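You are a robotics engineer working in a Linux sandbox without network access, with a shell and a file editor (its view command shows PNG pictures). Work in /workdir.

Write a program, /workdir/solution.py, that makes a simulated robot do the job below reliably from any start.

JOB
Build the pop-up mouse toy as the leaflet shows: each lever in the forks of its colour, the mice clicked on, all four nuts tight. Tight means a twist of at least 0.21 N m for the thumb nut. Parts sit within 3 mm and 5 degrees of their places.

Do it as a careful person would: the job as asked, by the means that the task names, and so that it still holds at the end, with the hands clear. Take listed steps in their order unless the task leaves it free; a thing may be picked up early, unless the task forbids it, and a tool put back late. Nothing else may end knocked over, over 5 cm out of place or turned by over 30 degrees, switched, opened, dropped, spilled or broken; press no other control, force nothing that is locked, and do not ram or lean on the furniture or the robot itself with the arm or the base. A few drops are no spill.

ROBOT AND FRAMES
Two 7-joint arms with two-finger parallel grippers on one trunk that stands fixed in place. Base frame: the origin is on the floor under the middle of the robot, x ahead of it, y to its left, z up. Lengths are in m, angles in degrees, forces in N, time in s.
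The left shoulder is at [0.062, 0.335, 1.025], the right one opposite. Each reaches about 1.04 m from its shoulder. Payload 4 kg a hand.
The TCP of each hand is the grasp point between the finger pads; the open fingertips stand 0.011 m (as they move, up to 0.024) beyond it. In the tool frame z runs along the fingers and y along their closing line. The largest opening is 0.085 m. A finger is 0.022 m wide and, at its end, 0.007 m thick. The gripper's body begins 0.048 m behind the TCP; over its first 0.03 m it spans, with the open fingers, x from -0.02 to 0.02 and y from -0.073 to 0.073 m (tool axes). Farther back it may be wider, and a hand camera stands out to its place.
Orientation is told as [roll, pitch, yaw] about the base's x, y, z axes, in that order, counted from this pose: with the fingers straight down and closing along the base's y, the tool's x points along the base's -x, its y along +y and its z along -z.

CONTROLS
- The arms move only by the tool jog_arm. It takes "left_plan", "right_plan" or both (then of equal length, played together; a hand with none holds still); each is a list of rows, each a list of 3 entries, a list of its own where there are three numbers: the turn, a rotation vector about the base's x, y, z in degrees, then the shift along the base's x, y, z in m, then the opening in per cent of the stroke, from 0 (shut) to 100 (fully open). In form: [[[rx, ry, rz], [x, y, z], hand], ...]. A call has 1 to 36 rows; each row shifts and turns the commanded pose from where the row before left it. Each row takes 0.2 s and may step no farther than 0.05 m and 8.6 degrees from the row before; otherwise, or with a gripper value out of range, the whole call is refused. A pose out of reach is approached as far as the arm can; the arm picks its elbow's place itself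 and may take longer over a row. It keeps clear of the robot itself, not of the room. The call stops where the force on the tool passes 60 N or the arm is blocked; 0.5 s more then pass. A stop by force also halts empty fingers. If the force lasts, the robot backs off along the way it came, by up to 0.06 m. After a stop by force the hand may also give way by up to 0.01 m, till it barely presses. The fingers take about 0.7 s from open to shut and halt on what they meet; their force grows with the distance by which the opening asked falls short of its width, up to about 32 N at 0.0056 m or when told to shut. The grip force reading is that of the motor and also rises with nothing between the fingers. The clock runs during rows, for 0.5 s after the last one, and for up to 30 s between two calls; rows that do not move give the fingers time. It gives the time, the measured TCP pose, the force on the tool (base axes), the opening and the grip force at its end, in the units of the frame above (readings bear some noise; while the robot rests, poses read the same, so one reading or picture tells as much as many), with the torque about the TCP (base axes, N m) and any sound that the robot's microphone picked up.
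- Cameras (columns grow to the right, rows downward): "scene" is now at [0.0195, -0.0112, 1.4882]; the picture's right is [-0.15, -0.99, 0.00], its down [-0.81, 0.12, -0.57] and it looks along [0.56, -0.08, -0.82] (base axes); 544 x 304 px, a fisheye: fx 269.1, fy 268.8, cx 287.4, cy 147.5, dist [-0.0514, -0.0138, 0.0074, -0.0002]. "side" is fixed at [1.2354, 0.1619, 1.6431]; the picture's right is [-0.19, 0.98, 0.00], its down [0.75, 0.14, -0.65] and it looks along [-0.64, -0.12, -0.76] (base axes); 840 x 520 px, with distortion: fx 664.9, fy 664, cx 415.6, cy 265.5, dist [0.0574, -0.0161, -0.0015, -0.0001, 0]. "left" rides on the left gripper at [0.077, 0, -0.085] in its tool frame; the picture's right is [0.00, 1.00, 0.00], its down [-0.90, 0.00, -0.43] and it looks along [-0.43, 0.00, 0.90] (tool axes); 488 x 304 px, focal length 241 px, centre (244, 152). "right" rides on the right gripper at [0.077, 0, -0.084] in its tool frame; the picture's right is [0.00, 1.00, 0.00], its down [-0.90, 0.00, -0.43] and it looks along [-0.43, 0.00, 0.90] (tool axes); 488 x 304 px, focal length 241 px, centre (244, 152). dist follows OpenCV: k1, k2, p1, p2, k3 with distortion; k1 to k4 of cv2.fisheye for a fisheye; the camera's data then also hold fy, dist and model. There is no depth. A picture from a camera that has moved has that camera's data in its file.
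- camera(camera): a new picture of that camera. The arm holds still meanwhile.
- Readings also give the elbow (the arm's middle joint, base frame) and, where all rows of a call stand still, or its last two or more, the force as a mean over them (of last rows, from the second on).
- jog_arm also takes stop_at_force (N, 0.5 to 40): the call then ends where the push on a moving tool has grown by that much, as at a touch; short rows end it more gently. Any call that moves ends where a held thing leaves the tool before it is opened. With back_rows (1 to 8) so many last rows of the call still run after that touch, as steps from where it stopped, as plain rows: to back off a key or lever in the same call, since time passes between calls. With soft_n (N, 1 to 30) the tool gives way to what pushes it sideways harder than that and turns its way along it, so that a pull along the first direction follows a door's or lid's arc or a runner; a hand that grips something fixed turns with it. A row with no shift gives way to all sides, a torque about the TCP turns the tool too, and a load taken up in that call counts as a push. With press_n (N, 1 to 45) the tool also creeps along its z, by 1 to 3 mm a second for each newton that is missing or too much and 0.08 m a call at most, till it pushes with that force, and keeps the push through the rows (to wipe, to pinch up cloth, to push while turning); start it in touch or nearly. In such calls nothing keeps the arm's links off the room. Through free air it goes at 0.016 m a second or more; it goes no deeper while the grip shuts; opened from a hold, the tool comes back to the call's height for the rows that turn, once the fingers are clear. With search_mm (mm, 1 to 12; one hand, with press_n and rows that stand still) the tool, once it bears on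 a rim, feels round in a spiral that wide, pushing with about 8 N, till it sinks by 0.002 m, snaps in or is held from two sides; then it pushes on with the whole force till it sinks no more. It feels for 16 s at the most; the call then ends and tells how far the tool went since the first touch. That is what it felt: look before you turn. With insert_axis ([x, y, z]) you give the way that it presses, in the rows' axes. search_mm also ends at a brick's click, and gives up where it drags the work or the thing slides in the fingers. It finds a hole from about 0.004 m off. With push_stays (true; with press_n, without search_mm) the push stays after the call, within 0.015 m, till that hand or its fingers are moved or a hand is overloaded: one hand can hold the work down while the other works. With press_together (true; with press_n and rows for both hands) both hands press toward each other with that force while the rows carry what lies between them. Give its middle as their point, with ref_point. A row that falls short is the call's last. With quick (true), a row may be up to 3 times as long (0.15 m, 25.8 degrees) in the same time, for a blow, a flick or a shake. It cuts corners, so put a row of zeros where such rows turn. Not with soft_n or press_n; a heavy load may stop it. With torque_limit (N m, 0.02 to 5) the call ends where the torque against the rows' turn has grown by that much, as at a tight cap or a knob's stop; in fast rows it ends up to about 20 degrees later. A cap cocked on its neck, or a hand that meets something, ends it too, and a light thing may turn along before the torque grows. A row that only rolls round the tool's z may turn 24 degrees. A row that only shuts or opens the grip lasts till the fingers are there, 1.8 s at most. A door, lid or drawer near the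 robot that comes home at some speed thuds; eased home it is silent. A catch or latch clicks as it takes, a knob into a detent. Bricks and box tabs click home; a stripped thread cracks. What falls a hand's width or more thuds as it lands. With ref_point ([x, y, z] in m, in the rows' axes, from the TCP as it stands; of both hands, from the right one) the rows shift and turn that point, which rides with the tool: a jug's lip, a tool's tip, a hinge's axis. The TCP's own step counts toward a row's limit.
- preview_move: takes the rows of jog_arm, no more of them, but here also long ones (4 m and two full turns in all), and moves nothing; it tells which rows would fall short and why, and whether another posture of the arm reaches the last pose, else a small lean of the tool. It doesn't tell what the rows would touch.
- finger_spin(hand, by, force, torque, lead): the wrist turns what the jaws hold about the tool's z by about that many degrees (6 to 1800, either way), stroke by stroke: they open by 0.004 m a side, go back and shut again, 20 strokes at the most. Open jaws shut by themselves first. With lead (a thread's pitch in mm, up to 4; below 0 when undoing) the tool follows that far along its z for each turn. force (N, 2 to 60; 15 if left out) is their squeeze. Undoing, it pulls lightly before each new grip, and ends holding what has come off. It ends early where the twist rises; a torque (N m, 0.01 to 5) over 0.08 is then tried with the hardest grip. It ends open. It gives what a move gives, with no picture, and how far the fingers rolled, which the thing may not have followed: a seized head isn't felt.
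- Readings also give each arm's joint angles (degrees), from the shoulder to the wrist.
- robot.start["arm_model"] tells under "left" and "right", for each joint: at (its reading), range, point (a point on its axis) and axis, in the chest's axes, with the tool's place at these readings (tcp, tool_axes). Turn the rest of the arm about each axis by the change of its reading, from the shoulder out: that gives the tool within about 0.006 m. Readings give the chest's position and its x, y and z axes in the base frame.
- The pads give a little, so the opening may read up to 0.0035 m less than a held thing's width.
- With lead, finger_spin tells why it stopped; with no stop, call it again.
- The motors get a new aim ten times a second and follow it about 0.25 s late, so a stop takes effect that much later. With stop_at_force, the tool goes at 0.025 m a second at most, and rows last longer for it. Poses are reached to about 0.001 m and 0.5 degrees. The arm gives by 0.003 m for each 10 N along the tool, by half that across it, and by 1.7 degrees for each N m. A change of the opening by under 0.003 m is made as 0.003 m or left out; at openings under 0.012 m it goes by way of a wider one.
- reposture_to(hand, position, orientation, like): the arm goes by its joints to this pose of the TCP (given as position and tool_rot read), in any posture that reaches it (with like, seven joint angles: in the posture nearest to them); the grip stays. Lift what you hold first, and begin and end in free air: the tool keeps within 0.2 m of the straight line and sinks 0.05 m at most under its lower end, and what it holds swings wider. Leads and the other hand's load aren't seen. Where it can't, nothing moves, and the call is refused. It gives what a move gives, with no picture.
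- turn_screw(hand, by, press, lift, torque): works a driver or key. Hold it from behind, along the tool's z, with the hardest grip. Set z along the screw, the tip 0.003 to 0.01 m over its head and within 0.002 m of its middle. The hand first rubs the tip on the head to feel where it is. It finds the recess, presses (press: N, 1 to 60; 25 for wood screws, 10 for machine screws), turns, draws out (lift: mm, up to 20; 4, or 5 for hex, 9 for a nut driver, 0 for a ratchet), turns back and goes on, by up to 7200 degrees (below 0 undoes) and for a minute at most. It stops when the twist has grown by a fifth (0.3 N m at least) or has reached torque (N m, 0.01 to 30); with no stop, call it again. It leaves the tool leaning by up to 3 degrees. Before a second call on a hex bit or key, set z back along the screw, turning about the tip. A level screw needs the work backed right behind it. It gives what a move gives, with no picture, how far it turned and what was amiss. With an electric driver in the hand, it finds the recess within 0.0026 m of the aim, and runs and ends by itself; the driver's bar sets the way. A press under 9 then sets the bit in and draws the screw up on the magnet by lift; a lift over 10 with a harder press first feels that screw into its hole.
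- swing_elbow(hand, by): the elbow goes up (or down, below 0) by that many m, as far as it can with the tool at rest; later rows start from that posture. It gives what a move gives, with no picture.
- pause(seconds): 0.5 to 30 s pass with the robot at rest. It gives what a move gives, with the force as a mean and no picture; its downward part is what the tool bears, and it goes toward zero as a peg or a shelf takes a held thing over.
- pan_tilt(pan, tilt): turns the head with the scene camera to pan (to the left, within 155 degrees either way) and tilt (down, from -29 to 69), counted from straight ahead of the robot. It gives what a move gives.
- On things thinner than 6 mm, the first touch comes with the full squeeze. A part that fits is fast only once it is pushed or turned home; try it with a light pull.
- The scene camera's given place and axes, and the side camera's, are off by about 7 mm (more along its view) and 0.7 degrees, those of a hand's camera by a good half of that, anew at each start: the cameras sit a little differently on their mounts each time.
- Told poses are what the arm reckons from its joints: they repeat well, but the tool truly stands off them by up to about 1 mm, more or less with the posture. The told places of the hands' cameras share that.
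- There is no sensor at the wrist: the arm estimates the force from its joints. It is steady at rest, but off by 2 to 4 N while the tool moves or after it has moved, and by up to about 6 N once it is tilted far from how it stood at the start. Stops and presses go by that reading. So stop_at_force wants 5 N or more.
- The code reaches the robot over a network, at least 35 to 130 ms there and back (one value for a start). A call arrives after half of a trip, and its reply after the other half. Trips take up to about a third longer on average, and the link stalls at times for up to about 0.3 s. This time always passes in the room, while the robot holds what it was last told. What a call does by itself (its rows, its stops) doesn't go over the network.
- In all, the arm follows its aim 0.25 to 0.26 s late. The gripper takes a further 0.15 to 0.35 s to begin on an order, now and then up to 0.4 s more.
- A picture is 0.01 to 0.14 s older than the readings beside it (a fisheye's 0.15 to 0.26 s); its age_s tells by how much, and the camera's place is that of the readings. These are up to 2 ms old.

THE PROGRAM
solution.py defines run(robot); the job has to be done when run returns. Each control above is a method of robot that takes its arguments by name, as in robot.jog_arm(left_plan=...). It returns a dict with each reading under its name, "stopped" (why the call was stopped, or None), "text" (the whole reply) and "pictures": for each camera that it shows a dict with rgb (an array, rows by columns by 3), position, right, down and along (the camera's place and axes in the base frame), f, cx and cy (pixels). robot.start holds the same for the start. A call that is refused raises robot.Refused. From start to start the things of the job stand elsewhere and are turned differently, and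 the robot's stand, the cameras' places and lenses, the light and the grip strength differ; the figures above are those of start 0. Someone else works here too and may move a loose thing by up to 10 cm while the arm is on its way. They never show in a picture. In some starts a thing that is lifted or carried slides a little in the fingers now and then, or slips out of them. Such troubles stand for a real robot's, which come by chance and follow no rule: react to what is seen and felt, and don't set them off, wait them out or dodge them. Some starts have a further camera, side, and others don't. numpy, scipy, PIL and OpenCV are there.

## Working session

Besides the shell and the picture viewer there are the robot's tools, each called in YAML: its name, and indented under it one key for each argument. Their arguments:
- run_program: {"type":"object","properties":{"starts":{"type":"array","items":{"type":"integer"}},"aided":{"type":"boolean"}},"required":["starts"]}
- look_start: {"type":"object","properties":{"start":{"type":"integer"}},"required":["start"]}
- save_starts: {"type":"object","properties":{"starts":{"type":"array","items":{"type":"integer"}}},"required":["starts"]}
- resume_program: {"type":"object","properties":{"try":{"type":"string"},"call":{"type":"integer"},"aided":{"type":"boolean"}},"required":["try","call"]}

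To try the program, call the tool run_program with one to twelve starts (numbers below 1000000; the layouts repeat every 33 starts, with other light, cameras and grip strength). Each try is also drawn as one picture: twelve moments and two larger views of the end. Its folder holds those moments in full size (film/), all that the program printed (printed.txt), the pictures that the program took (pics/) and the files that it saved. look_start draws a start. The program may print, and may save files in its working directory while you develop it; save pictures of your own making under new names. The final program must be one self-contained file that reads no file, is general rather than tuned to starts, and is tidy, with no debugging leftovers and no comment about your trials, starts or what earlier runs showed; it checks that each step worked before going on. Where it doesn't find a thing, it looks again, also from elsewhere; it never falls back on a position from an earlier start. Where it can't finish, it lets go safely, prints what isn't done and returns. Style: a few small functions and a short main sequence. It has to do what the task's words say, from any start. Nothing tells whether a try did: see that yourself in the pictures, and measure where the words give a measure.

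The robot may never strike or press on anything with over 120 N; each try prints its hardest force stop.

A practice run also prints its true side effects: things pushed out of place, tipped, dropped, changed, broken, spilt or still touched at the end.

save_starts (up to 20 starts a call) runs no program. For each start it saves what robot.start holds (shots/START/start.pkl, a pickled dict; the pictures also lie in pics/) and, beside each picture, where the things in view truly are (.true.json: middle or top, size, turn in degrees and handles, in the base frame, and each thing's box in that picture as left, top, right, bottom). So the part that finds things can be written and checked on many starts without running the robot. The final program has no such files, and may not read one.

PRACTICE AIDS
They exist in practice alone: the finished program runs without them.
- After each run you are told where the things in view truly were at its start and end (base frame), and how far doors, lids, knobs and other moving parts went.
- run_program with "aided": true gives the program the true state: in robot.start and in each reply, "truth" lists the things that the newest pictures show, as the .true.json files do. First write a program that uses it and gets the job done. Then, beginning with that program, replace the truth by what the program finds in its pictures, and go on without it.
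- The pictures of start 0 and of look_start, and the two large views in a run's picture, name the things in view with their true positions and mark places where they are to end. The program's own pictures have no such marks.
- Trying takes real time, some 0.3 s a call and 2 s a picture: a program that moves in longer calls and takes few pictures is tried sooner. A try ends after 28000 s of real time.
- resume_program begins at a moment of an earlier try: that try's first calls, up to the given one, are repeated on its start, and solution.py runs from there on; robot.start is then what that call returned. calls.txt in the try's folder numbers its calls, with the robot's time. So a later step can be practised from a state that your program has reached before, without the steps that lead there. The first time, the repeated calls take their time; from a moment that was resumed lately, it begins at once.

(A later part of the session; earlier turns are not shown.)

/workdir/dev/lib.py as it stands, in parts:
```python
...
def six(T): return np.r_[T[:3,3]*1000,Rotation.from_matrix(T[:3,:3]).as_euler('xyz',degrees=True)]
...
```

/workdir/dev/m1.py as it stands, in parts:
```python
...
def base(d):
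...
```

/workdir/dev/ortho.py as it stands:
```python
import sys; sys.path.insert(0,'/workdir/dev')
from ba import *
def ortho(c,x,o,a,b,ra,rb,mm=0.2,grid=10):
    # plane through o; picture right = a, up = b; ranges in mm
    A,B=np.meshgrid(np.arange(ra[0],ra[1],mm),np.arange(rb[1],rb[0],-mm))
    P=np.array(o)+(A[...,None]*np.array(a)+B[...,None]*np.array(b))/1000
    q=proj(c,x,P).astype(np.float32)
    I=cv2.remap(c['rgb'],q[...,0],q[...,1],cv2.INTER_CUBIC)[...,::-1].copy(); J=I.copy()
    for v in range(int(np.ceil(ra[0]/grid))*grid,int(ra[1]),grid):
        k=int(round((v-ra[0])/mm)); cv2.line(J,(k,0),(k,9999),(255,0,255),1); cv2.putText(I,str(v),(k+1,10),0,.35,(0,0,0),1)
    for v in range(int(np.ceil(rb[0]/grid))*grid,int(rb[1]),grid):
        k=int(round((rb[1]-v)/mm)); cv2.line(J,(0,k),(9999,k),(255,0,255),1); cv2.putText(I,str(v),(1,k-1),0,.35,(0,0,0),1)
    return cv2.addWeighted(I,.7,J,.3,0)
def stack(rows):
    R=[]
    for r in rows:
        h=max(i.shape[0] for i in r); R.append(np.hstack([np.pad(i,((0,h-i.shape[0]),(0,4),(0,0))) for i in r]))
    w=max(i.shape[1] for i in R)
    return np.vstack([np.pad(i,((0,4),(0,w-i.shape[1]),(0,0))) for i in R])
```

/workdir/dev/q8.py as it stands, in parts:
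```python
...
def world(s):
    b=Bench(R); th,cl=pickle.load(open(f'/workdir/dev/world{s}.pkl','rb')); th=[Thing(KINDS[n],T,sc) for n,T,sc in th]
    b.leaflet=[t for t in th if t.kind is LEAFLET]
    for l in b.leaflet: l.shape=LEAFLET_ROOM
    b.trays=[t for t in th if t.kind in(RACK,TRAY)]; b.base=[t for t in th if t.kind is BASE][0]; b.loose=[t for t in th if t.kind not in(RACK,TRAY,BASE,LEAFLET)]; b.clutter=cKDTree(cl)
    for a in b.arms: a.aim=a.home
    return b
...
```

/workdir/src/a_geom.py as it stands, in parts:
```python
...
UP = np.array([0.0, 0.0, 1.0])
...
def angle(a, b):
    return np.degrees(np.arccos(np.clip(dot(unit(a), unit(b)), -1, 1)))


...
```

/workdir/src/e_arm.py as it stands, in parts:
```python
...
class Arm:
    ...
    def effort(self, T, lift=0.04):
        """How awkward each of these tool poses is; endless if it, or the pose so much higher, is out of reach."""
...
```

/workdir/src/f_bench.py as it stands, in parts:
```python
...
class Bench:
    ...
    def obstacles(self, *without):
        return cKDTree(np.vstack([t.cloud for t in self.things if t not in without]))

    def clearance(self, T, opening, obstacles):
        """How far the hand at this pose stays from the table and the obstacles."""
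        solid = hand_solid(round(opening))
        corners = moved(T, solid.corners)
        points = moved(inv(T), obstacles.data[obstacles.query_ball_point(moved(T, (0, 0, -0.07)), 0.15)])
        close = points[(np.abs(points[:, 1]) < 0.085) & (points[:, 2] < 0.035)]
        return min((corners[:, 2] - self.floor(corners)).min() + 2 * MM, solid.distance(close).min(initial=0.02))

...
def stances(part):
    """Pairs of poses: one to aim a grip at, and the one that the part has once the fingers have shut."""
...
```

```bash
cd /workdir && cat src/e_arm.py src/f_bench.py src/g_job.py
```

```text
# ---------------------------------------------------------------- the arms
class Mishap(Exception):
    """A step went wrong; a new try may mend it."""


class Unseen(Mishap):
    """A thing is not where it was."""


class Arm:
    UPPER, FORE, WRIST, REACH = 0.421, 0.3145, 0.3095, 0.726
    OVERHEAD = TABLE + 0.11  # nothing but the leaflet stands this high

    def __init__(self, robot, side):
        self.robot, self.side, self.sign = robot, side, 1 if side == "left" else -1
        self.shoulder = np.array([0.061, 0.332 * self.sign, 1.025])
        self.home = hand((0.40, 0.56 * self.sign, 1.0), 180 + 25 * self.sign)
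        self.reading = robot.start
        self.aim, self.opening = self.tool, 85
        self.fix, self.gains = None, None
        self.held, self.hold = None, None

    @property
    def tool(self):
        roll, pitch, yaw = self.reading[f"{self.side}_tool_rot"]
        return pose(self.reading[f"{self.side}_position"], z=yaw, y=pitch, x=roll) @ pose(y=180)

    @property
    def gap(self):
        return self.reading[f"{self.side}_finger_gap"] / MM

    def effort(self, T, lift=0.04):
        """How awkward each of these tool poses is; endless if it, or the pose so much higher, is out of reach."""
        x, z = T[..., :3, 0], T[..., :3, 2]
        wrist = T[..., :3, 3] - self.WRIST * z - self.shoulder
        span, raised = norm(wrist, axis=-1), norm(wrist + lift * UP, axis=-1)
        side = unit(np.cross(UP, wrist))
        bend = np.arccos(np.clip((span ** 2 + self.FORE ** 2 - self.UPPER ** 2) / (2 * span * self.FORE), -1, 1))[..., None]
        forearm = np.cos(bend) * unit(wrist) + np.sin(bend) * np.cross(side, unit(wrist))
        hinge = unit(np.cross(forearm, z))
        q5, q6 = angle(hinge, side), angle(forearm, z)
        q7, lean = angle(x, np.cross(z, hinge)), angle(z, -UP)
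        twist = np.abs(wrap(heading(self.upright(T)) - heading(wrist)))
        easy = (span > 0.28) & (raised < self.REACH) & (q5 < 95) & (q6 > 12) & (q6 < 112) & (np.maximum(q7, twist) < 160)
        cost = (lean / 22) ** 2 + (q5 / 60) ** 2 + (q7 / 120) ** 4 + np.maximum(raised - 0.70, 0) / 0.015
        return np.where(easy, cost, np.inf)

    @staticmethod
    def upright(T):
        """The tool's x once the tool is swung to point straight down."""
        x, z = T[..., :3, 0], T[..., :3, 2]
        return x + x[..., 2:] / (1 - z[..., 2:]) * (z - UP)

    def split(self, T):
        """A pose as place, swing from the vertical and twist, the last counted without passing the wrist's stop."""
        swing = unit(np.cross(-UP, T[:3, 2])) * angle(-UP, T[:3, 2])
        bearing = heading(T[:3, 3] - self.WRIST * T[:3, 2] - self.shoulder)
        return np.r_[T[:3, 3], swing, bearing + wrap(heading(self.upright(T)) - bearing)]

    def between(self, A, B):
        a, b = self.split(A), self.split(B)
        count = int(max(norm(b[:3] - a[:3]) / 0.008, norm(b[3:] - a[3:]) / 1.3)) + 2
        return [turned(hand(v[:3], v[6] + 180), v[3:6], v[:3]) for v in np.linspace(a, b, count)[1:]]

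    def lowest(self, T):
        points = hand_solid(round(self.opening or self.gap)).corners
        if self.held:
            points = np.vstack([points, moved(inv(self.hold), self.held.shape.corners)])
        return moved(T, points)[:, 2].min()

    def aloft(self, T):
        """The pose raised clear of the table's things."""
        return self.raised(T, max(self.OVERHEAD - self.lowest(T), 0))

    def raised(self, T, by):
        """The pose so much higher, and drawn in if it is then out of reach."""
        T = shifted(T, UP * by)
        wrist = T[:3, 3] - self.WRIST * T[:3, 2] - self.shoulder
        excess = max(norm(wrist[:2]) - np.sqrt(self.REACH ** 2 - wrist[2] ** 2), 0)
        return shifted(T, -excess * unit(wrist * [1, 1, 0]))

    def call(self, control, **options):
        self.reading = getattr(self.robot, control)(**options)
        if self.held:
            self.held.pose = self.tool @ inv(self.hold)
        return self.reading["stopped"]

    def follow(self, legs, step=0.047, rest=0, **options):
        """Runs along chains of poses; gives the reason if the arm stopped on the way."""
        rows, percent = [], round(self.opening / 0.85, 1)
        for leg in legs:
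            for T, after in zip(leg, leg[1:] + [None]):
                if after is None or norm((after - self.aim)[:3, 3]) > step or norm(turn_between(self.aim, after)) > 8.2:
                    count = int(max(norm((T - self.aim)[:3, 3]) / step, norm(turn_between(self.aim, T)) / 8.2) - 1e-6) + 1
                    for left in range(count, 0, -1):
                        turn, shift = (turn_between(self.aim, T) / left).round(1), ((T - self.aim)[:3, 3] / left).round(4)
                        self.aim = shifted(turned(self.aim, turn, self.aim[:3, 3]), shift)
                        rows.append([turn.tolist(), shift.tolist(), percent])
        rows += [[[0, 0, 0], [0, 0, 0], percent]] * rest
        stopped = None
        while rows and not stopped:
            stopped = self.call("jog_arm", **{f"{self.side}_plan": rows[:36]}, **options)
            rows = rows[36:]
        off, turn = (self.tool - self.aim)[:3, 3], turn_between(self.aim, self.tool)
        if stopped or "press_n" in options or norm(off) > 0.004 or norm(turn) > 2.5:
            self.aim = self.tool
        elif not options:
            self.aim = shifted(turned(self.aim, 0.4 * turn, self.aim[:3, 3]), 0.4 * off)
        return stopped

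    def move(self, T, **options):
        return self.follow([self.between(self.aim, T)], **options)

    def travel(self, T):
        """Goes to a pose over the tops of the things."""
        start, end = self.aloft(self.aim), self.aloft(T)
        legs = [self.between(self.aim, start), [self.aloft(P) for P in self.between(start, end)], self.between(end, T)]
        stopped = self.follow(legs, rest=1)
        if stopped or norm((self.tool - T)[:3, 3]) > 0.005 or norm(turn_between(self.tool, T)) > 3:
            raise Mishap(stopped or f"the {self.side} arm fell short")

    def rise(self, by):
        return self.move(self.raised(self.aim, by), step=0.02, rest=1)

    def set_opening(self, opening):
        self.opening = min(opening, 85)
        self.follow([], rest=3)

    def straighten(self):
        """Goes home by the joints, elbow up."""
        self.move(self.aloft(self.aim))
        self.call("reposture_to", hand=self.side, position=self.home[:3, 3].tolist(), orientation=[0, 0, 25 * self.sign - 180 * self.sign],
                  like=[-34 * self.sign, 20, 0, 90, 0, 70, 0])
        self.aim = self.tool

    def park(self):
        if norm((self.aim - self.home)[:3, 3]) > 0.01:
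            self.travel(self.home)

    def picture(self):
        return self.robot.camera(camera=self.side)["pictures"][self.side]

    def view(self, picture, tool):
        return View(picture, camera_frame(picture) @ self.fix, self.gains, tool, round(self.gap))

    def look(self):
        return self.view(self.picture(), self.tool)

    def sweep(self):
        """Views from above of this arm's half of the table."""
        self.opening, pictures, tools = 85, [], []
        for row, x in enumerate((0.42, 0.58, 0.74)):
            for y in (0.5, 0.3, 0.1)[::(-1) ** row]:
                self.travel(hand((x, y * self.sign, 0.97), 180, 25))
                pictures.append(self.picture())
                tools.append(self.tool)
        self.park()
        if self.fix is None:
            self.fix, self.gains = calibrate(pictures, tools)
        return [self.view(picture, tool) for picture, tool in zip(pictures, tools)]


# ---------------------------------------------------------------- the bench: what is where, and how to get at it
class Bench:
    def __init__(self, robot):
        self.arms = [Arm(robot, "left"), Arm(robot, "right")]
        self.base, self.trays, self.leaflet = None, [], []
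        self.loose, self.seated = [], {}
        self.clutter = None
        self.slide = np.zeros(3)  # how far the base has yet to be drawn
        self.shunned = []  # tool poses at which something went wrong

    @property
    def things(self):
        return [*self.leaflet, *self.trays, *filter(None, [self.base]), *self.seated.values(), *self.loose]

    def use(self, arm):
        for other in self.arms:
            if other is not arm:
                other.park()

    def set_base(self, T):
        for thing in self.seated.values():
            thing.pose = T @ inv(self.base.pose) @ thing.pose
        self.base = Thing(BASE, T)

    def survey(self):
        """Looks over the whole table and finds all that is not yet built in."""
        views = []
        for arm in self.arms:
            self.use(arm)
            views += arm.sweep()
        top, before = Map(views, (0.34, -0.7), (1.02, 0.7)), self.things
        self.loose = []

        def find(kind, count, known):
            return top.find(kind, count, known, [t.pose for t in before if t.kind is kind and t not in self.seated.values()])

        self.leaflet = find(LEAFLET, 1, []) or self.leaflet
        for leaflet in self.leaflet:
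            leaflet.shape = LEAFLET_ROOM
        trays = find(RACK, 1, [])
        self.trays = trays + find(TRAY, 1, trays)
        bases = find(BASE, 1, self.leaflet)
        if not bases or len(self.trays) < 2:
            raise Unseen("the base or a tray is not to be seen")
        self.set_base(bases[0].pose)
        for kind in (BOARD, *LEVERS, NUT, SPACER, MOUSE):
            count = sum(seat.kind is kind and seat not in self.seated for step in STEPS for seat in step)
            self.loose += find(kind, count, self.things) if count else []
        self.clutter = cKDTree(top.clutter(self.things))

    def floor(self, points):
        """The height of the table or of a tray's floor under the points."""
        on_tray = [(np.abs(moved(inv(tray.pose), points)[..., :2]) < (0.145, 0.135)).all(-1) for tray in self.trays]
        return TABLE + 5 * MM * np.any(on_tray, 0)

    def obstacles(self, *without):
        return cKDTree(np.vstack([t.cloud for t in self.things if t not in without]))

    def clearance(self, T, opening, obstacles):
        """How far the hand at this pose stays from the table and the obstacles."""
        solid = hand_solid(round(opening))
        corners = moved(T, solid.corners)
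        points = moved(inv(T), obstacles.data[obstacles.query_ball_point(moved(T, (0, 0, -0.07)), 0.15)])
        close = points[(np.abs(points[:, 1]) < 0.085) & (points[:, 2] < 0.035)]
        return min((corners[:, 2] - self.floor(corners)).min() + 2 * MM, solid.distance(close).min(initial=0.02))

    def risk(self, T, kind, obstacles):
        """The cost of the hand's nearness to things at this pose."""
        room = self.clearance(T, kind.width + 6, obstacles)
        if room < 1.5 * MM:
            return np.inf
        shunned = sum(norm((T - S)[:3, 3]) < 0.015 and norm(turn_between(T, S)) < 25 for S in self.shunned)
        near_clutter = self.clutter.query(moved(T, hand_solid(kind.width + 6).corners))[0].min() < 0.008
        return max(6 - room / MM, 0) ** 2 / 8 + 2 * shunned + 2 * near_clutter

    def site(self):
        """Points over the ground that the toy needs, on its way and at its end."""
        ground = moved(self.base.pose, box(np.linspace(-105, 69, 19), np.linspace(-120, 120, 25), [0]))
        return cKDTree(np.vstack([ground + k * self.slide for k in (0, 0.5, 1)])[:, :2])

    def stops(self, part, attitudes):
        """Free poses, on the trays or between them, where a part can be set down for a while."""
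        corners = np.vstack([moved(tray.pose, tray.shape.corners) for tray in self.trays])[:, :2]
        low, high = corners.min(0) + 0.02, corners.max(0) - 0.02
        spots = box(np.arange(low[0] / MM, high[0] / MM, 10), np.arange(low[1] / MM, high[1] / MM, 10), [0])
        points = self.obstacles(part).data
        busy, site = cKDTree(points[points[:, 2] > TABLE + 8 * MM, :2]), self.site()

        def room(points):
            return np.minimum(busy.query(points[..., :2])[0], site.query(points[..., :2])[0] - 0.025)

        merit, poses = np.minimum(room(spots), 0.06) - 0.05 * (spots[:, 0] - low[0]), []
        for _ in range(16):
            spot = spots[merit.argmax()]
            merit[norm(spots - spot, axis=1) < 0.05] = -1
            for T in (part.kind.resting(turn @ A, spot + UP * self.floor(spot)) for A in attitudes for turn in circle(30)):
                if room(moved(T, part.shape.cloud[::20])).min() > 0.012:
                    poses.append(T)
        return poses

    def plan(self, part, goals=None, lean=60):
        """The first move of the cheapest chain that takes a part to one of the goals, or else to any free spot."""
        kind, obstacles = part.kind, self.obstacles(part)
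        starts = stances(part)
        upright = self.stops(part, [pose()]) if kind not in (BASE, BOARD) else []
        lying = self.stops(part, [aim for aim, _ in starts]) if angle(part.pose[:3, 2], UP) > 45 and kind not in LEVERS else []
        stops, ends = (upright + lying, goals) if goals else (lying, upright)
        nodes = np.array([aim for aim, _ in starts] + stops + ends)
        first, last = len(starts), len(starts) + len(stops)
        tools = nodes[:, None] @ kind.holds
        cost = np.array([arm.effort(tools) for arm in self.arms])
        cost[:, angle(tools[..., :3, 2], -UP) > np.where(np.arange(len(nodes)) < last, 56, lean)[:, None]] = np.inf
        cost[:, :first] += [norm((tools[:first] - arm.aim)[..., :3, :], axis=(-1, -2)) / 3 for arm in self.arms]
        checked = set()
        while True:
            chain = cheapest_chain(cost, first, last)
            if not chain:
                raise Mishap(f"no way to move the {kind.name}")
            fresh = {(node, hold) for _, start, end, hold in chain for node in (start, end)} - checked
            if not fresh:
                arm, start, end, hold = chain[0]
                return Move(self.arms[arm], tools[start, hold], starts[start][1], nodes[end], tools[end, hold], end >= last)
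            for node, hold in fresh:
                cost[:, node, hold] += self.risk(tools[node, hold], kind, obstacles)
            checked |= fresh


Move = namedtuple("Move", "arm pick held target put final")


def cheapest_chain(cost, first, last, toll=5.0):
    """Moves (arm, from, to, hold) from a node before first to one from last on; cost is by arm, node and hold."""
    togo = np.where(np.arange(cost.shape[1]) < last, np.inf, 0)
    for _ in range(4):
        put = cost + togo[:, None]
        pick = cost + put.min(1)[:, None]
        togo[first:last] = pick[:, first:last].min((0, 2)) + toll
    chain, node = [], pick[:, :first].min((0, 2)).argmin()
    while node < last and np.isfinite(pick[:, node].min()):
        arm, hold = np.unravel_index(pick[:, node].argmin(), pick[:, node].shape)
        chain.append((arm, node, put[arm, :, hold].argmin(), hold))
        node = chain[-1][2]
    return chain


def stances(part):
    """Pairs of poses: one to aim a grip at, and the one that the part has once the fingers have shut."""
    T, kind = part.pose, part.kind
    tilt = angle(T[:3, 2], UP)
    if kind in LEVERS:
        roll = np.degrees(np.arctan2(T[2, 1], T[2, 2]))
        return [(P, P) for P in (T @ pose(x=-np.clip(roll, -most, most)) for most in ((0, 10, 20, 30) if abs(roll) > 3 else (3,)))]
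    if kind is MOUSE and tilt > 30:
        waist = pose(moved(T, mm(0, 0, 10)), z=heading(T[:3, 2]))
        return [(waist @ pose(y=min(tilt, 80)) @ pose(mm(0, 0, -10)), waist @ pose(y=tilt) @ pose(mm(0, 0, -10)))]
    if kind is SPACER and tilt > 30:
        ends = [pose(T[:3, 3], z=heading(end), y=angle(end, UP)) for end in (T[:3, 2], -T[:3, 2])]
        return [(P @ pose(mm(0, 0, 9), y=-5) @ pose(mm(0, 0, -9)), P) for P in ends]
    return [(T, T)]


# ---------------------------------------------------------------- looking closely
def levelled(T):
    return pose(T[:3, 3], z=heading(T[:3, 0]))


def see_base(bench, view):
    """Finds the base anew in a close view."""
    guess = levelled(bench.base.pose)
    guess[2, 3] = TABLE
    others = [t for t in around(bench.things, bench.base.middle, 0.05) if t.kind is not BASE]
    seen = settle(BASE, [guess], [view], others, play=2)
    if seen.score < SURE:
        raise Unseen("the base has moved")
    bench.set_base(seen.pose)


def see_part(bench, part, view):
    """Finds a loose part anew in a close view, flat on its floor if the view allows that."""
    kind, floor = part.kind, bench.floor(part.middle)
    others = [t for t in around(bench.things, part.middle, part.shape.radius + 0.05) if t is not part]
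    guesses = [part.pose] + [kind.resting(T, np.r_[part.middle[:2], floor]) for T in kind.rests if kind is MOUSE]
    seen = settle(kind, guesses, [view], others, lift=1)
    flat = levelled(seen.pose) if angle(seen.pose[:3, 2], UP) < 9 else seen.pose
    flat = kind.resting(flat, np.r_[seen.middle[:2], floor])
    if abs((flat - seen.pose)[2, 3]) < 4 * MM:
        sight = seen.middle - view.eye
        flat = shifted(flat, sight * [1, 1, 0] * (flat - seen.pose)[2, 3] / sight[2])
        flat = fit(kind.shape, flat, [view], (3, 3, 0.1, 0.3, 0.3, 5), others, (2, 1.5, 1.2))
        score = likeness(kind.shape, flat, [view], others)[0]
        if score > seen.score - 0.03:
            seen = Thing(kind, flat, score)
    if seen.score < SURE:
        raise Unseen(f"the {kind.name} is not where it was")
    part.pose = seen.pose


def see_held(arm, view):
    """Measures how the part sits in the fingers."""
    part, tool = arm.held, arm.tool
    roll = 4 if part.kind is MOUSE else 0.7
    about, axes = moved(tool, mm(0, 0, 18)), tool[:3, :3]
    starts = [shifted(turned(part.pose, axes[:, 1] * pitch, about), -UP * sag * MM) for sag, pitch in product((0, 3, 6), (0, -6, 6))]
    fits = [fit(part.shape, T, [view], (1, 0.5, 1, 0.7, 1.5, roll), about=about, axes=axes) for T in starts]
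    scores = [likeness(part.shape, T, [view])[0] - 0.02 * (k > 0) for k, T in enumerate(fits)]
    if max(scores) < SURE:
        raise Mishap(f"the {part.kind.name} sits askew in the fingers")
    part.pose = fits[np.argmax(scores)]
    arm.hold = inv(part.pose) @ tool


# ---------------------------------------------------------------- taking and setting down
def perch(bench, arm, T):
    """A pose over T from which the open hand can look without touching anything."""
    obstacles = bench.obstacles()
    for height in np.arange(0.05, 0.15, 0.01):
        P = arm.raised(T, height)
        if bench.clearance(P, 85, obstacles) > 0.012 - 1e-6 or height > 0.135:
            return P


def elbow_room(bench, part, T):
    """The opening with which the fingers pass a part and keep off its neighbours."""
    room = bench.clearance(T, part.kind.width + 6, bench.obstacles(part)) / MM
    return round(part.kind.width + 6 + 2 * np.clip(room - 3, 0, 3))


def take(bench, part, goals=None, lean=60):
    """Looks at a part and grips it; gives the move that it was gripped for."""
    move = bench.plan(part, goals, lean)
    for _ in range(4):
        arm, aimed = move.arm, move.pick
        bench.use(arm)
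        arm.opening = 85
        bench.shunned.append(aimed)
        arm.travel(perch(bench, arm, aimed))
        see_part(bench, part, arm.look())
        bench.shunned.pop()
        move = bench.plan(part, goals, lean)
        if move.arm is arm and norm((move.pick - aimed)[:3, 3]) < 0.025 and norm(turn_between(aimed, move.pick)) < 35:
            break
    else:
        raise Mishap(f"no steady view of the {part.kind.name}")
    grip(bench, arm, part, move.pick)
    arm.held, arm.hold = part, inv(move.held) @ move.pick
    return move


def grip(bench, arm, part, T):
    bench.shunned.append(T)
    arm.opening = elbow_room(bench, part, T)
    arm.move(arm.raised(T, max((arm.aim - T)[2, 3], 0.03)), rest=3)
    arm.move(shifted(T, UP * 0.025), step=0.02)
    if arm.move(T, step=0.004, stop_at_force=7):
        if (arm.tool - T)[2, 3] > 3 * MM:
            raise Mishap(f"the fingers met something beside the {part.kind.name}")
        arm.rise(1.5 * MM)
    arm.set_opening(0)
    if not -5 < arm.gap - part.kind.width < 3.5:
        raise Mishap(f"the fingers missed the {part.kind.name}")
    bench.shunned.pop()


def carry(arm, T):
    arm.travel(T)
    if arm.gap < arm.held.kind.width - 6:
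        raise Unseen(f"the {arm.held.kind.name} slipped out")


def let_go(bench, arm):
    part, arm.held = arm.held, None
    arm.set_opening(elbow_room(bench, part, arm.tool))
    arm.rise(0.035)


def set_down(bench, arm, target, T):
    """Sets the held part on a free spot, with the tool near T."""
    part = arm.held
    bottom = moved(T @ inv(arm.hold), part.shape.corners)[:, 2].min()
    T = shifted(T, UP * (bench.floor(target[:3, 3]) + 0.3 * MM - bottom))
    carry(arm, arm.raised(T, 0.03))
    if arm.move(T, step=0.003, stop_at_force=6):
        arm.rise(1 * MM)
    let_go(bench, arm)
    part.pose = target


def put_aside(bench, part):
    move = None
    while not (move and move.final):
        move = take(bench, part)
        set_down(bench, move.arm, move.target, move.put)


# ---------------------------------------------------------------- the steps of the leaflet
def seat_poses(bench, seat):
    return [bench.base.pose @ seat.pose @ turn for turn in seat.turns]


def make_room(bench):
    """Clears the toy's ground, and draws the base near enough for the hands to stand upright over its studs."""
    def reached(shift):
        def easy(seat, arms):
            tools = np.array([shifted(T, shift + UP * seat.entry) for T in seat_poses(bench, seat)])[:, None] @ seat.kind.holds
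            tools = tools[angle(tools[..., :3, 2], -UP) < 3]
            return min(arm.effort(tools, 0.035).min() for arm in arms) < 1.8
        return all(easy(seat, bench.arms) for seat in STEPS[4]) and easy(STEPS[3][0], bench.arms[1:])

    shifts = [mm(-x, 0, 0) for x in range(0, 180, 5)]
    bench.slide = next((shift for shift in shifts if reached(shift)), shifts[-1])
    if bench.slide.any():
        bench.slide += mm(-8, 0, 0)
    for part in sorted(bench.loose, key=lambda part: -part.middle[2]):
        margin = 0.004 if part.kind in (*LEVERS, BOARD) else 0.018
        behind = moved(inv(bench.base.pose), part.middle)[0] > 0.07 and bench.slide[0] < -0.02
        if bench.site().query(part.cloud[:, :2])[0].min() < margin and not behind and part.kind is not BOARD:
            put_aside(bench, part)
    if bench.slide.any():
        draw_base(bench)


def draw_base(bench):
    move = bench.plan(bench.base, [shifted(bench.base.pose, bench.slide)])
    arm, hold = move.arm, inv(bench.base.pose) @ move.pick
    bench.use(arm)
    arm.opening = 85
    arm.travel(arm.aloft(move.pick))
    see_base(bench, arm.look())
    grip(bench, arm, bench.base, bench.base.pose @ hold)
    arm.move(shifted(arm.aim, bench.slide), step=0.008, rest=1)
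    bench.set_base(levelled(arm.tool @ inv(hold)))
    arm.set_opening(BASE.width + 6)
    arm.move(arm.aloft(arm.aim), step=0.02)
    arm.set_opening(85)
    see_base(bench, arm.look())
    bench.slide = np.zeros(3)


def line_up(bench, arm, seat, target):
    """Brings the held part over its seat by sight; gives the tool's pose for the seated part."""
    local = inv(bench.base.pose) @ target
    carry(arm, arm.aloft(shifted(target @ arm.hold, UP * (seat.entry + 0.012))))
    for _ in range(3):
        view = arm.look()
        see_held(arm, view)
        see_base(bench, view)
        T = bench.base.pose @ local @ arm.hold
        hover = shifted(T, UP * (seat.entry + 0.012))
        if norm((hover - arm.tool)[:3, 3]) < 0.012:
            break
        arm.move(hover, step=0.02, rest=1)
    return T


def lower(arm, seat, T, force):
    """Lowers the held part into its seat, feeling for it if it catches; gives how far it stays short."""
    arm.move(shifted(T, UP * (seat.entry + 0.004)), step=0.01, rest=1)
    arm.move(shifted(T, -UP * MM), step=0.002 if seat.entry < 0.03 else 0.004, stop_at_force=force)
    return (arm.tool - T)[2, 3]


def fit_lever(bench, arm, seat, T):
    lower(arm, seat, T, 6)


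def fit_mouse(bench, arm, seat, T):
    lower(arm, seat, T, 8)
    arm.follow([], rest=20, press_n=40, insert_axis=[0, 0, -1])


def fit_spacer(bench, arm, seat, T):
    lower(arm, seat, T, 9)


def fit_board(bench, arm, seat, T):
    lower(arm, seat, T, 8)


def fit_nut(bench, arm, seat, T):
    lower(arm, seat, T, 6)
    raise SystemExit


def see_seated(bench, part, seat, view):
    see_base(bench, view)
    others = [t for t in around(bench.things, part.middle, part.shape.radius + 0.05) if t is not part]
    seen = settle(part.kind, [part.pose], [view], others, play=1.5, lift=1.5)
    part.pose = seen.pose
    return seen


def build(bench, seat, fitter):
    """Brings a part of the right kind to a seat and fits it there."""
    parts = [part for part in bench.loose if part.kind is seat.kind]
    if not parts:
        raise Unseen(f"no {seat.kind.name} is to be seen")
    part = min(parts, key=lambda part: norm(part.middle - moved(bench.base.pose, seat.pose[:3, 3])))
    for _ in range(4):
        move = take(bench, part, seat_poses(bench, seat), seat.lean)
        if move.final:
            break
        set_down(bench, move.arm, move.target, move.put)
    else:
        raise Mishap(f"the {seat.kind.name} does not come right")
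    arm = move.arm
    fitter(bench, arm, seat, line_up(bench, arm, seat, move.target))
    let_go(bench, arm)
    arm.opening = 85
    arm.move(perch(bench, arm, shifted(arm.aim, -UP * 0.035)), rest=3)
    see_seated(bench, part, seat, arm.look())
    bench.loose.remove(part)
    bench.seated[seat] = part


def run(robot):
    bench = Bench(robot)
    for arm in bench.arms:
        arm.straighten()
    bench.survey()
    make_room(bench)
    for step, fitter in zip(STEPS, (fit_lever, fit_mouse, fit_spacer, fit_board, fit_nut)):
        for seat in step:
            build(bench, seat, fitter)
```

```bash
cd /workdir && cat dev/lib.py dev/q7.py dev/q8.py dev/surv.py dev/mont.py
```

```text
import sys,pickle,glob,time,json,os
sys.path.insert(0,'/workdir/dev')
for _f in sorted(glob.glob('/workdir/src/[a-z]_*.py')): exec(compile(open(_f).read(),_f,'exec'))
np.set_printoptions(suppress=True,linewidth=200,precision=2)
from tab import truth
from ortho import stack
SURV=[100,101,104,107,110,119,122,123,125,128,129,131]
def toolof(c): T=np.eye(4); T[:3,:3]=c['tR']; T[:3,3]=c['tp']; return T
def survey_views(s):
    S,st=pickle.load(open(f'/workdir/runs/008_start{s}/shots.pkl','rb')); V=[]; F={}
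    for a in('left','right'):
        P=[c for c in S if c['arm']==a]; F[a]=calibrate(P,[toolof(c) for c in P])
        for c in P: v=View(c,camera_frame(c)@F[a][0],F[a][1],toolof(c),85); v.arm=a; V.append(v)
    return V,F
def six(T): return np.r_[T[:3,3]*1000,Rotation.from_matrix(T[:3,:3]).as_euler('xyz',degrees=True)]
def draw(view,items,z=3,pad=8,box_=None):
    qs=[];cs=[]
    for shape,T in items:
        P,n=view.outline(shape,T); q=view.project(P); way,w=view.nearest_edges(q,n,1.5); qs.append(q); cs.append((abs(way)<.8)&(w>.3))
    q=np.vstack(qs); ok=np.concatenate(cs)
    if not len(q): return np.zeros((10,10,3),np.uint8)
    lo=np.maximum(q.min(0)-pad,0).astype(int); hi=(q.max(0)+pad).astype(int)
    if box_: lo,hi=np.array(box_[:2]),np.array(box_[2:])
    I=cv2.resize(view.rgb[lo[1]:hi[1],lo[0]:hi[0],::-1].astype(np.uint8),None,fx=z,fy=z,interpolation=cv2.INTER_CUBIC)
    for p,o in zip((q-lo+.5)*z,ok): cv2.circle(I,(int(p[0]),int(p[1])),1 if z>2 else 0,(0,255,0) if o else (255,0,255),-1)
    return I
def tname(kind): return {'base':'toy base','mouse':'mouse head','spacer':'wooden spacer','board':'cheese board','nut':'thumb nut'}.get(kind.name,kind.name.replace('lever','paddle lever') if kind in LEVERS else None)
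def tmatch(kind,p,tr):
    c=[t for t in tr if t['name']==tname(kind)]
    if not c: return None,9
    t=min(c,key=lambda t:norm(np.array(t['centre'])[:2]-p[:2])); return t,norm(np.array(t['centre'])[:2]-p[:2])
def tilt(T): return angle(T[:3,2],UP)
from lib import *
for s in map(int,sys.argv[1:]):
    t0=time.time(); V,F=survey_views(s); tr=truth(s%33); M=Map(V,(.34,-.7),(1.02,.7)); known=[]; o=[]
    for kind,n in [(LEAFLET,1),(RACK,1),(TRAY,1),(BASE,1),(BOARD,1),*[(k,1) for k in LEVERS],(NUT,4),(SPACER,4),(MOUSE,4)]:
        f=M.find(kind,n,known); known+=f
        if kind is LEAFLET and f: f[0].shape=LEAFLET_ROOM
        e=[]
        for th in f:
            t,d=tmatch(kind,th.middle,tr)
            e.append(f"{th.score:.2f}"+('' if not t or (d>.025 and kind is NUT) else (f"!{d*1000:.0f}mm" if d>.004 else '')+(f"!t{tilt(th.pose):.0f}/{t['tilt']}" if min(abs(tilt(th.pose)-t['tilt']),abs(180-tilt(th.pose)-t['tilt']) if kind is SPACER else 99)>5 else '')))
        o.append(kind.name[:3]+' '+' '.join(e)+(' MISSING' if len(f)<n else ''))
    cl=M.clutter(known)
    pickle.dump(([(t.kind.name,t.pose,t.score) for t in known],cl),open(f'/workdir/dev/world{s}.pkl','wb'))
    print(s,'|'.join(o),len(cl),f'{time.time()-t0:.0f}s',flush=True)
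# offline: plans for surveyed worlds
from lib import *
KINDS={k.name:k for k in [BASE,*LEVERS,MOUSE,SPACER,BOARD,NUT,RACK,TRAY,LEAFLET]}
class R: start=pickle.load(open('/workdir/shots/0/start.pkl','rb'))
def world(s):
    b=Bench(R); th,cl=pickle.load(open(f'/workdir/dev/world{s}.pkl','rb')); th=[Thing(KINDS[n],T,sc) for n,T,sc in th]
    b.leaflet=[t for t in th if t.kind is LEAFLET]
    for l in b.leaflet: l.shape=LEAFLET_ROOM
    b.trays=[t for t in th if t.kind in(RACK,TRAY)]; b.base=[t for t in th if t.kind is BASE][0]; b.loose=[t for t in th if t.kind not in(RACK,TRAY,BASE,LEAFLET)]; b.clutter=cKDTree(cl)
    for a in b.arms: a.aim=a.home
    return b
def desc(T): return f"({T[0,3]:.2f},{T[1,3]:.2f} l{angle(T[:3,2],-UP):.0f})"
import lib
def fake_take(bench,part,goals=None,lean=60):
    t0=time.time(); m=bench.plan(part,goals,lean); ob=bench.obstacles(part)
    OUT.append(f"{part.kind.name[:3]}{m.arm.side[0].upper()}{desc(m.pick)}c{bench.clearance(m.pick,part.kind.width+6,ob)*1000:.0f}>{'' if m.final and goals else desc(m.put)}l{angle(m.put[:3,2],-UP):.0f}c{bench.clearance(m.put,part.kind.width+6,ob)*1000:.0f}"+(f"[{time.time()-t0:.0f}s]" if time.time()-t0>3 else ''))
    m.arm.held,m.arm.hold=part,inv(m.held)@m.pick; return m
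def fake_down(bench,arm,target,T):
    p=arm.held; real=T@inv(arm.hold); p.pose=target if tilt(target)<30 else p.kind.resting(real,np.r_[moved(real,p.shape.middle)[:2],bench.floor(real[:3,3])]); arm.held=None
def fake_draw(bench):
    bench.plan(bench.base,[shifted(bench.base.pose,bench.slide)]); bench.set_base(shifted(bench.base.pose,bench.slide)); OUT.append(f'DRAW{bench.slide[0]:.3f}->{bench.base.pose[0,3]:.3f}'); bench.slide=np.zeros(3)
lib.take,lib.set_down,lib.draw_base=fake_take,fake_down,fake_draw
if __name__=='__main__':
  for s in map(int,sys.argv[1:]):
    b=world(s); OUT=[]; t0=time.time()
    try:
        make_room(b)
        for step in STEPS:
            for seat in step:
                part=min([p for p in b.loose if p.kind is seat.kind],key=lambda part: norm(part.middle - moved(b.base.pose, seat.pose[:3, 3])))
                for _ in range(4):
                    m=fake_take(b,part,seat_poses(b,seat),seat.lean)
                    if m.final: break
                    fake_down(b,m.arm,m.target,m.put)
                part.pose=m.target if seat.kind is not BOARD else shifted(m.target,-UP*.008); m.arm.held=None; b.loose.remove(part); b.seated[seat]=part
    except Mishap as e: OUT.append('FAIL '+str(e))
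    print(s,len(OUT),f'{time.time()-t0:.0f}s',' '.join(OUT) if os.environ.get('V') else OUT[-1],flush=True)
import pickle
def hand(at, yaw, lean=0):
    return pose(at, z=yaw, y=180 + lean)
class Arm:
    def __init__(self, robot, side):
        self.robot, self.side, self.sign = robot, side, 1 if side=='left' else -1
        self.shoulder = np.array([0.061, 0.332*self.sign, 1.025])
        self.reading = robot.start; self.aim = self.tool; self.opening=100
    @property
    def tool(self):
        roll, pitch, yaw = self.reading[self.side + '_tool_rot']
        return pose(self.reading[self.side + '_position'], z=yaw, y=pitch, x=roll) @ pose(y=180)
    def split(self, T):
        axis = np.cross(-UP, T[:3, 2])
        swing = unit(axis) * angle(-UP, T[:3, 2])
        upright = Rotation.from_rotvec(-swing, degrees=True).apply(T[:3, 0])
        bearing = heading(T[:3, 3] - self.shoulder)
        return np.r_[T[:3, 3], swing, bearing + wrap(heading(upright) - bearing)]
    @staticmethod
    def join(v):
        T = pose(v[:3], z=v[6] + 180, y=180)
        T[:3, :3] = Rotation.from_rotvec(v[3:6], degrees=True).as_matrix() @ T[:3, :3]
        return T
    def move(self, *targets, step=0.048, rest=0, **options):
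        rows=[]; at=self.aim.copy()
        for T in targets:
            a,b=self.split(at),self.split(T); d=b-a
            n=int(np.ceil(max(norm(d[:3])/step, np.hypot(norm(d[3:6]),d[6])/7.8,1e-3)))
            for k in range(1,n+1):
                G=self.join(a+d*k/n); turn=turn_between(at,G).round(1); shift=(G[:3,3]-at[:3,3]).round(4)
                at[:3,:3]=Rotation.from_rotvec(turn,degrees=True).as_matrix()@at[:3,:3]; at[:3,3]+=shift
                rows.append([turn.tolist(),shift.tolist(),self.opening])
        rows+=[[[0,0,0],[0,0,0],self.opening]]*rest
        for i in range(0,len(rows),36):
            self.reading=self.robot.jog_arm(**{self.side+'_plan':rows[i:i+36]},**options)
        self.aim=at
        LOG.append(f"{self.side} {self.reading['t']} {((self.tool-at)[:3,3]*1000).round(1)} {turn_between(at,self.tool).round(1)} {self.reading[self.side+'_joint angles']}")
        if norm((self.tool-at)[:3,3])>.004: self.aim=self.tool; LOG.append(self.reading['text'][:200])
    def pic(self,tag=''):
        r=self.robot.camera(camera=self.side); c=dict(r['pictures'][self.side]); c['arm']=self.side; c['tag']=tag
        c['tp'],c['tR']=self.tool[:3,3],self.tool[:3,:3]; c['gap']=self.reading[self.side+'_finger_gap']; c['truth']=r.get('truth')
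        SHOTS.append(c)
SHOTS=[]; LOG=[]
def run(robot):
    L,R=Arm(robot,'left'),Arm(robot,'right')
    for A in(L,R):
        A.reading=robot.reposture_to(hand=A.side,position=[0.45,0.48*A.sign,1.0],orientation=[0,0,180],like=[0,20,0,90,0,70,0]); A.aim=A.tool
    for A in(L,R):
        for x,y in[(.42,.5),(.42,.3),(.42,.1),(.58,.1),(.58,.3),(.58,.5),(.74,.5),(.74,.3),(.74,.1)]:
            A.move(hand([x,y*A.sign,.97],180,25),rest=1); A.pic('survey')
        A.move(hand([0.45,0.48*A.sign,1.0],180))
    if HAND:
        L.move(hand([.5,.15,.93],180)); R.move(hand([.5,-.03,.96],90,-60),rest=1); R.pic('hand')
        L.move(hand([.5,.15,.93],270),rest=1); R.pic('hand')
        L.opening=30; L.move(hand([.5,.15,.93],270),rest=4); R.pic('hand')
        r=robot.preview_move(left_plan=[[[0,0,0],[.1,0,0],30],[[0,0,0],[.5,0,0],30]]); print(r)
        r=robot.preview_move(left_plan=[[[0,0,0],[.1,0,0],30]]); print(r)
        print('\n'.join(LOG))
    pickle.dump((SHOTS,{k:v for k,v in robot.start.items()}),open('shots.pkl','wb'))
import sys,cv2,numpy as np
out=sys.argv[1]; s=float(sys.argv[2]); c=int(sys.argv[3]); fs=sys.argv[4:]
ims=[cv2.resize(cv2.imread(f),None,fx=s,fy=s,interpolation=cv2.INTER_CUBIC if s>=1 else cv2.INTER_AREA) for f in fs]
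h=max(i.shape[0] for i in ims); w=max(i.shape[1] for i in ims)
r=(len(ims)+c-1)//c
M=np.zeros((r*h,c*w,3),np.uint8)
for k,i in enumerate(ims):
    i=i.copy(); cv2.putText(i,'/'.join(fs[k].split('/')[-3::2])[-28:] if len(set(f.rsplit('/',1)[0] for f in fs))>1 else fs[k].split('/')[-1],(3,12),0,0.4,(0,0,255),1)
    M[k//c*h:k//c*h+i.shape[0],k%c*w:k%c*w+i.shape[1]]=i
cv2.imwrite(out,M)
```

View /workdir/start0/pics/000_scene.png

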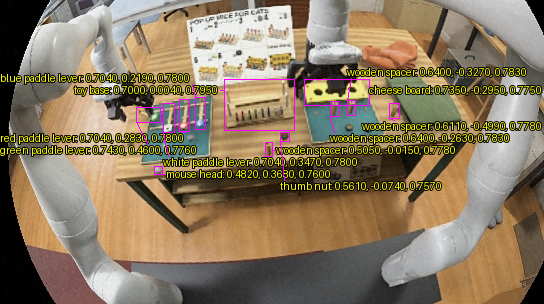

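View /workdir/start0/pics/000_side.png

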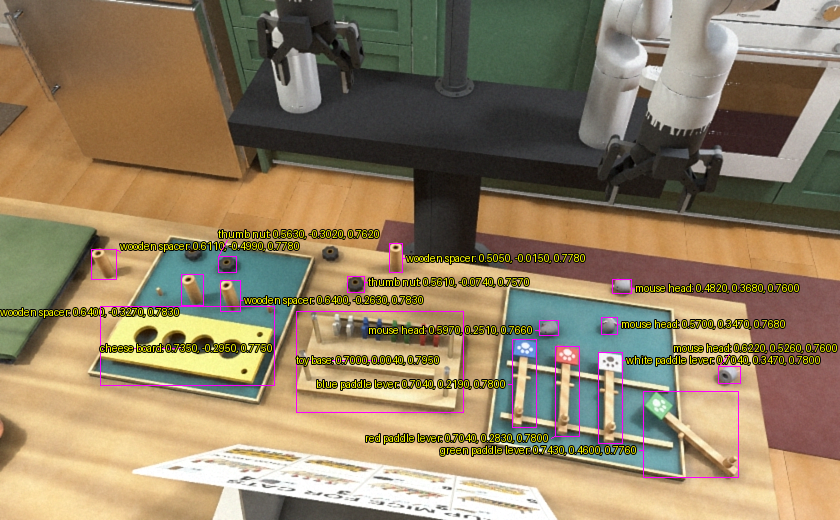

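```bash
cd /workdir/dev && export OMP_NUM_THREADS=1 OPENBLAS_NUM_THREADS=1 && cat > q9.py <<'EOF'
from q8 import *
s=int(sys.argv[1]); b=world(s)
print('base',six(b.base.pose))
for p in b.loose:
    kind=p.kind; ob=b.obstacles(p)
    st=stances(p); tools=np.array([a for a,_ in st])[:,None]@kind.holds
    out=[]
    for arm in b.arms:
        e=arm.effort(tools); ok=np.argwhere(np.isfinite(e)&(angle(tools[...,:3,2],-UP)<56))
        cl=np.array([b.clearance(tools[i,j],kind.width+6,ob) for i,j in ok])
        out.append(f"{arm.side} reach {len(ok)} clear {(cl>.0015).sum()} max {cl.max(initial=-1)*1000:.1f}")
    print(kind.name,six(p.pose).round(0),out)
EOF
python q9.py 100; python q9.py 104; V=1 python q8.py 104
```

```text
base [763.33  73.24 753.21   0.11  -0.11  -9.96]
board [ 786. -246.  774.    0.    0.   -0.] ['left reach 0 clear 0 max -1000.0', 'right reach 4 clear 4 max 9.5']
red lever [745. 333. 769.   1.  -0.   0.] ['left reach 16 clear 16 max 12.7', 'right reach 0 clear 0 max -1000.0']
green lever [ 745.  524.  761.   11.   -6. -153.] ['left reach 80 clear 60 max 4.4', 'right reach 0 clear 0 max -1000.0']
blue lever [744. 269. 768.  -0.   0.   0.] ['left reach 16 clear 16 max 12.0', 'right reach 0 clear 0 max -1000.0']
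white lever [744. 397. 768.   0.  -0.   0.] ['left reach 16 clear 16 max 12.4', 'right reach 0 clear 0 max -1000.0']
nut [617. -27. 760.   4.   4.   8.] ['left reach 41 clear 41 max 7.4', 'right reach 46 clear 45 max 7.4']
nut [564.  48. 756.  -2.   5.  12.] ['left reach 54 clear 36 max 4.2', 'right reach 46 clear 28 max 4.2']
nut [ 648. -287.  765.    6.    3.   24.] ['left reach 2 clear 2 max 4.2', 'right reach 50 clear 18 max 4.6']
nut [ 673. -155.  764.   -3.    5.   -3.] ['left reach 13 clear 1 max 2.1', 'right reach 46 clear 6 max 2.4']
spacer [ 692. -214.  786.   -0.    0.    3.] ['left reach 13 clear 13 max 20.0', 'right reach 78 clear 74 max 20.0']
spacer [ 690. -279.  785.   -2.    0.   -3.] ['left reach 10 clear 5 max 13.9', 'right reach 81 clear 73 max 20.0']
spacer [ 542. -190.  782.    1.    1.   -3.] ['left reach 50 clear 50 max 20.0', 'right reach 98 clear 97 max 20.0']
spacer [549. -64. 760.  44.  88. 156.] ['left reach 6 clear 2 max 5.2', 'right reach 18 clear 8 max 5.2']
mouse [ 622.  464.  767.  111.  -60. -172.] ['left reach 28 clear 6 max 3.2', 'right reach 0 clear 0 max -1000.0']
mouse [599. 197. 760. -88.   9.  92.] ['left reach 8 clear 0 max 0.9', 'right reach 20 clear 5 max 6.0']
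mouse [ 540.  333.  763. -101.   21. -163.] ['left reach 26 clear 0 max -1.6', 'right reach 16 clear 0 max -1.6']
mouse [619. 397. 756.  -0.   0.   1.] ['left reach 186 clear 176 max 5.5', 'right reach 7 clear 6 max 5.5']
base [630.85 -45.52 750.52  -0.08   0.19  -0.36]
board [ 685. -346.  771.    0.    0. -180.] ['left reach 0 clear 0 max -1000.0', 'right reach 8 clear 8 max 11.5']
red lever [645. 231. 769.  -1.   0.   0.] ['left reach 20 clear 20 max 13.5', 'right reach 12 clear 12 max 13.1']
green lever [575. 408. 765.  -2.   8.  81.] ['left reach 90 clear 90 max 10.8', 'right reach 0 clear 0 max -1000.0']
blue lever [644. 167. 768.   0.   0.   0.] ['left reach 21 clear 21 max 12.2', 'right reach 24 clear 24 max 11.6']
white lever [645. 295. 769.  -1.   0.   0.] ['left reach 20 clear 20 max 12.8', 'right reach 0 clear 0 max -1000.0']
nut [ 520. -175.  758.   -1.   -1.   65.] ['left reach 41 clear 37 max 6.8', 'right reach 52 clear 48 max 6.8']
nut [ 467. -139.  758.    1.    0.   -4.] ['left reach 51 clear 50 max 6.7', 'right reach 55 clear 53 max 6.7']
nut [763. -88. 758.  -0.  -0. -10.] ['left reach 10 clear 5 max 5.1', 'right reach 19 clear 11 max 5.7']
nut [ 547. -312.  763.    1.   -0.   61.] ['left reach 10 clear 6 max 4.6', 'right reach 58 clear 19 max 5.6']
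spacer [ 590. -378.  783.   -0.   -0.   -9.] ['left reach 7 clear 2 max 6.0', 'right reach 98 clear 89 max 20.0']
spacer [ 589. -314.  783.   -0.    1.   -6.] ['left reach 13 clear 11 max 20.0', 'right reach 99 clear 87 max 20.0']
spacer [ 766. -161.  777.    1.    0.    2.] ['left reach 12 clear 1 max 9.8', 'right reach 49 clear 36 max 20.0']
spacer [ 586. -533.  780.   -0.    0.    4.] ['left reach 0 clear 0 max -1000.0', 'right reach 95 clear 92 max 20.0']
mouse [760.  84. 760. -87.   6. -96.] ['left reach 0 clear 0 max -1000.0', 'right reach 0 clear 0 max -1000.0']
mouse [427. 325. 761. 115.  69.  63.] ['left reach 28 clear 3 max 4.8', 'right reach 17 clear 5 max 4.8']
mouse [ 770.  465.  761. -100.   10.  159.] ['left reach 23 clear 5 max 4.3', 'right reach 0 clear 0 max -1000.0']
mouse [519. 296. 755.  -1.   1.  -1.] ['left reach 188 clear 163 max 4.1', 'right reach 50 clear 46 max 3.8']
104 6 1s nutR(0.52,-0.18 l1)c7>(0.51,-0.26 l0)l0c6 redL(0.70,0.23 l0)c4>l0c2 greL(0.58,0.45 l8)c7>l0c10 bluL(0.67,0.17 l0)c12>l0c8 whiL(0.71,0.30 l10)c4>l10c2 FAIL no way to move the mouse
```

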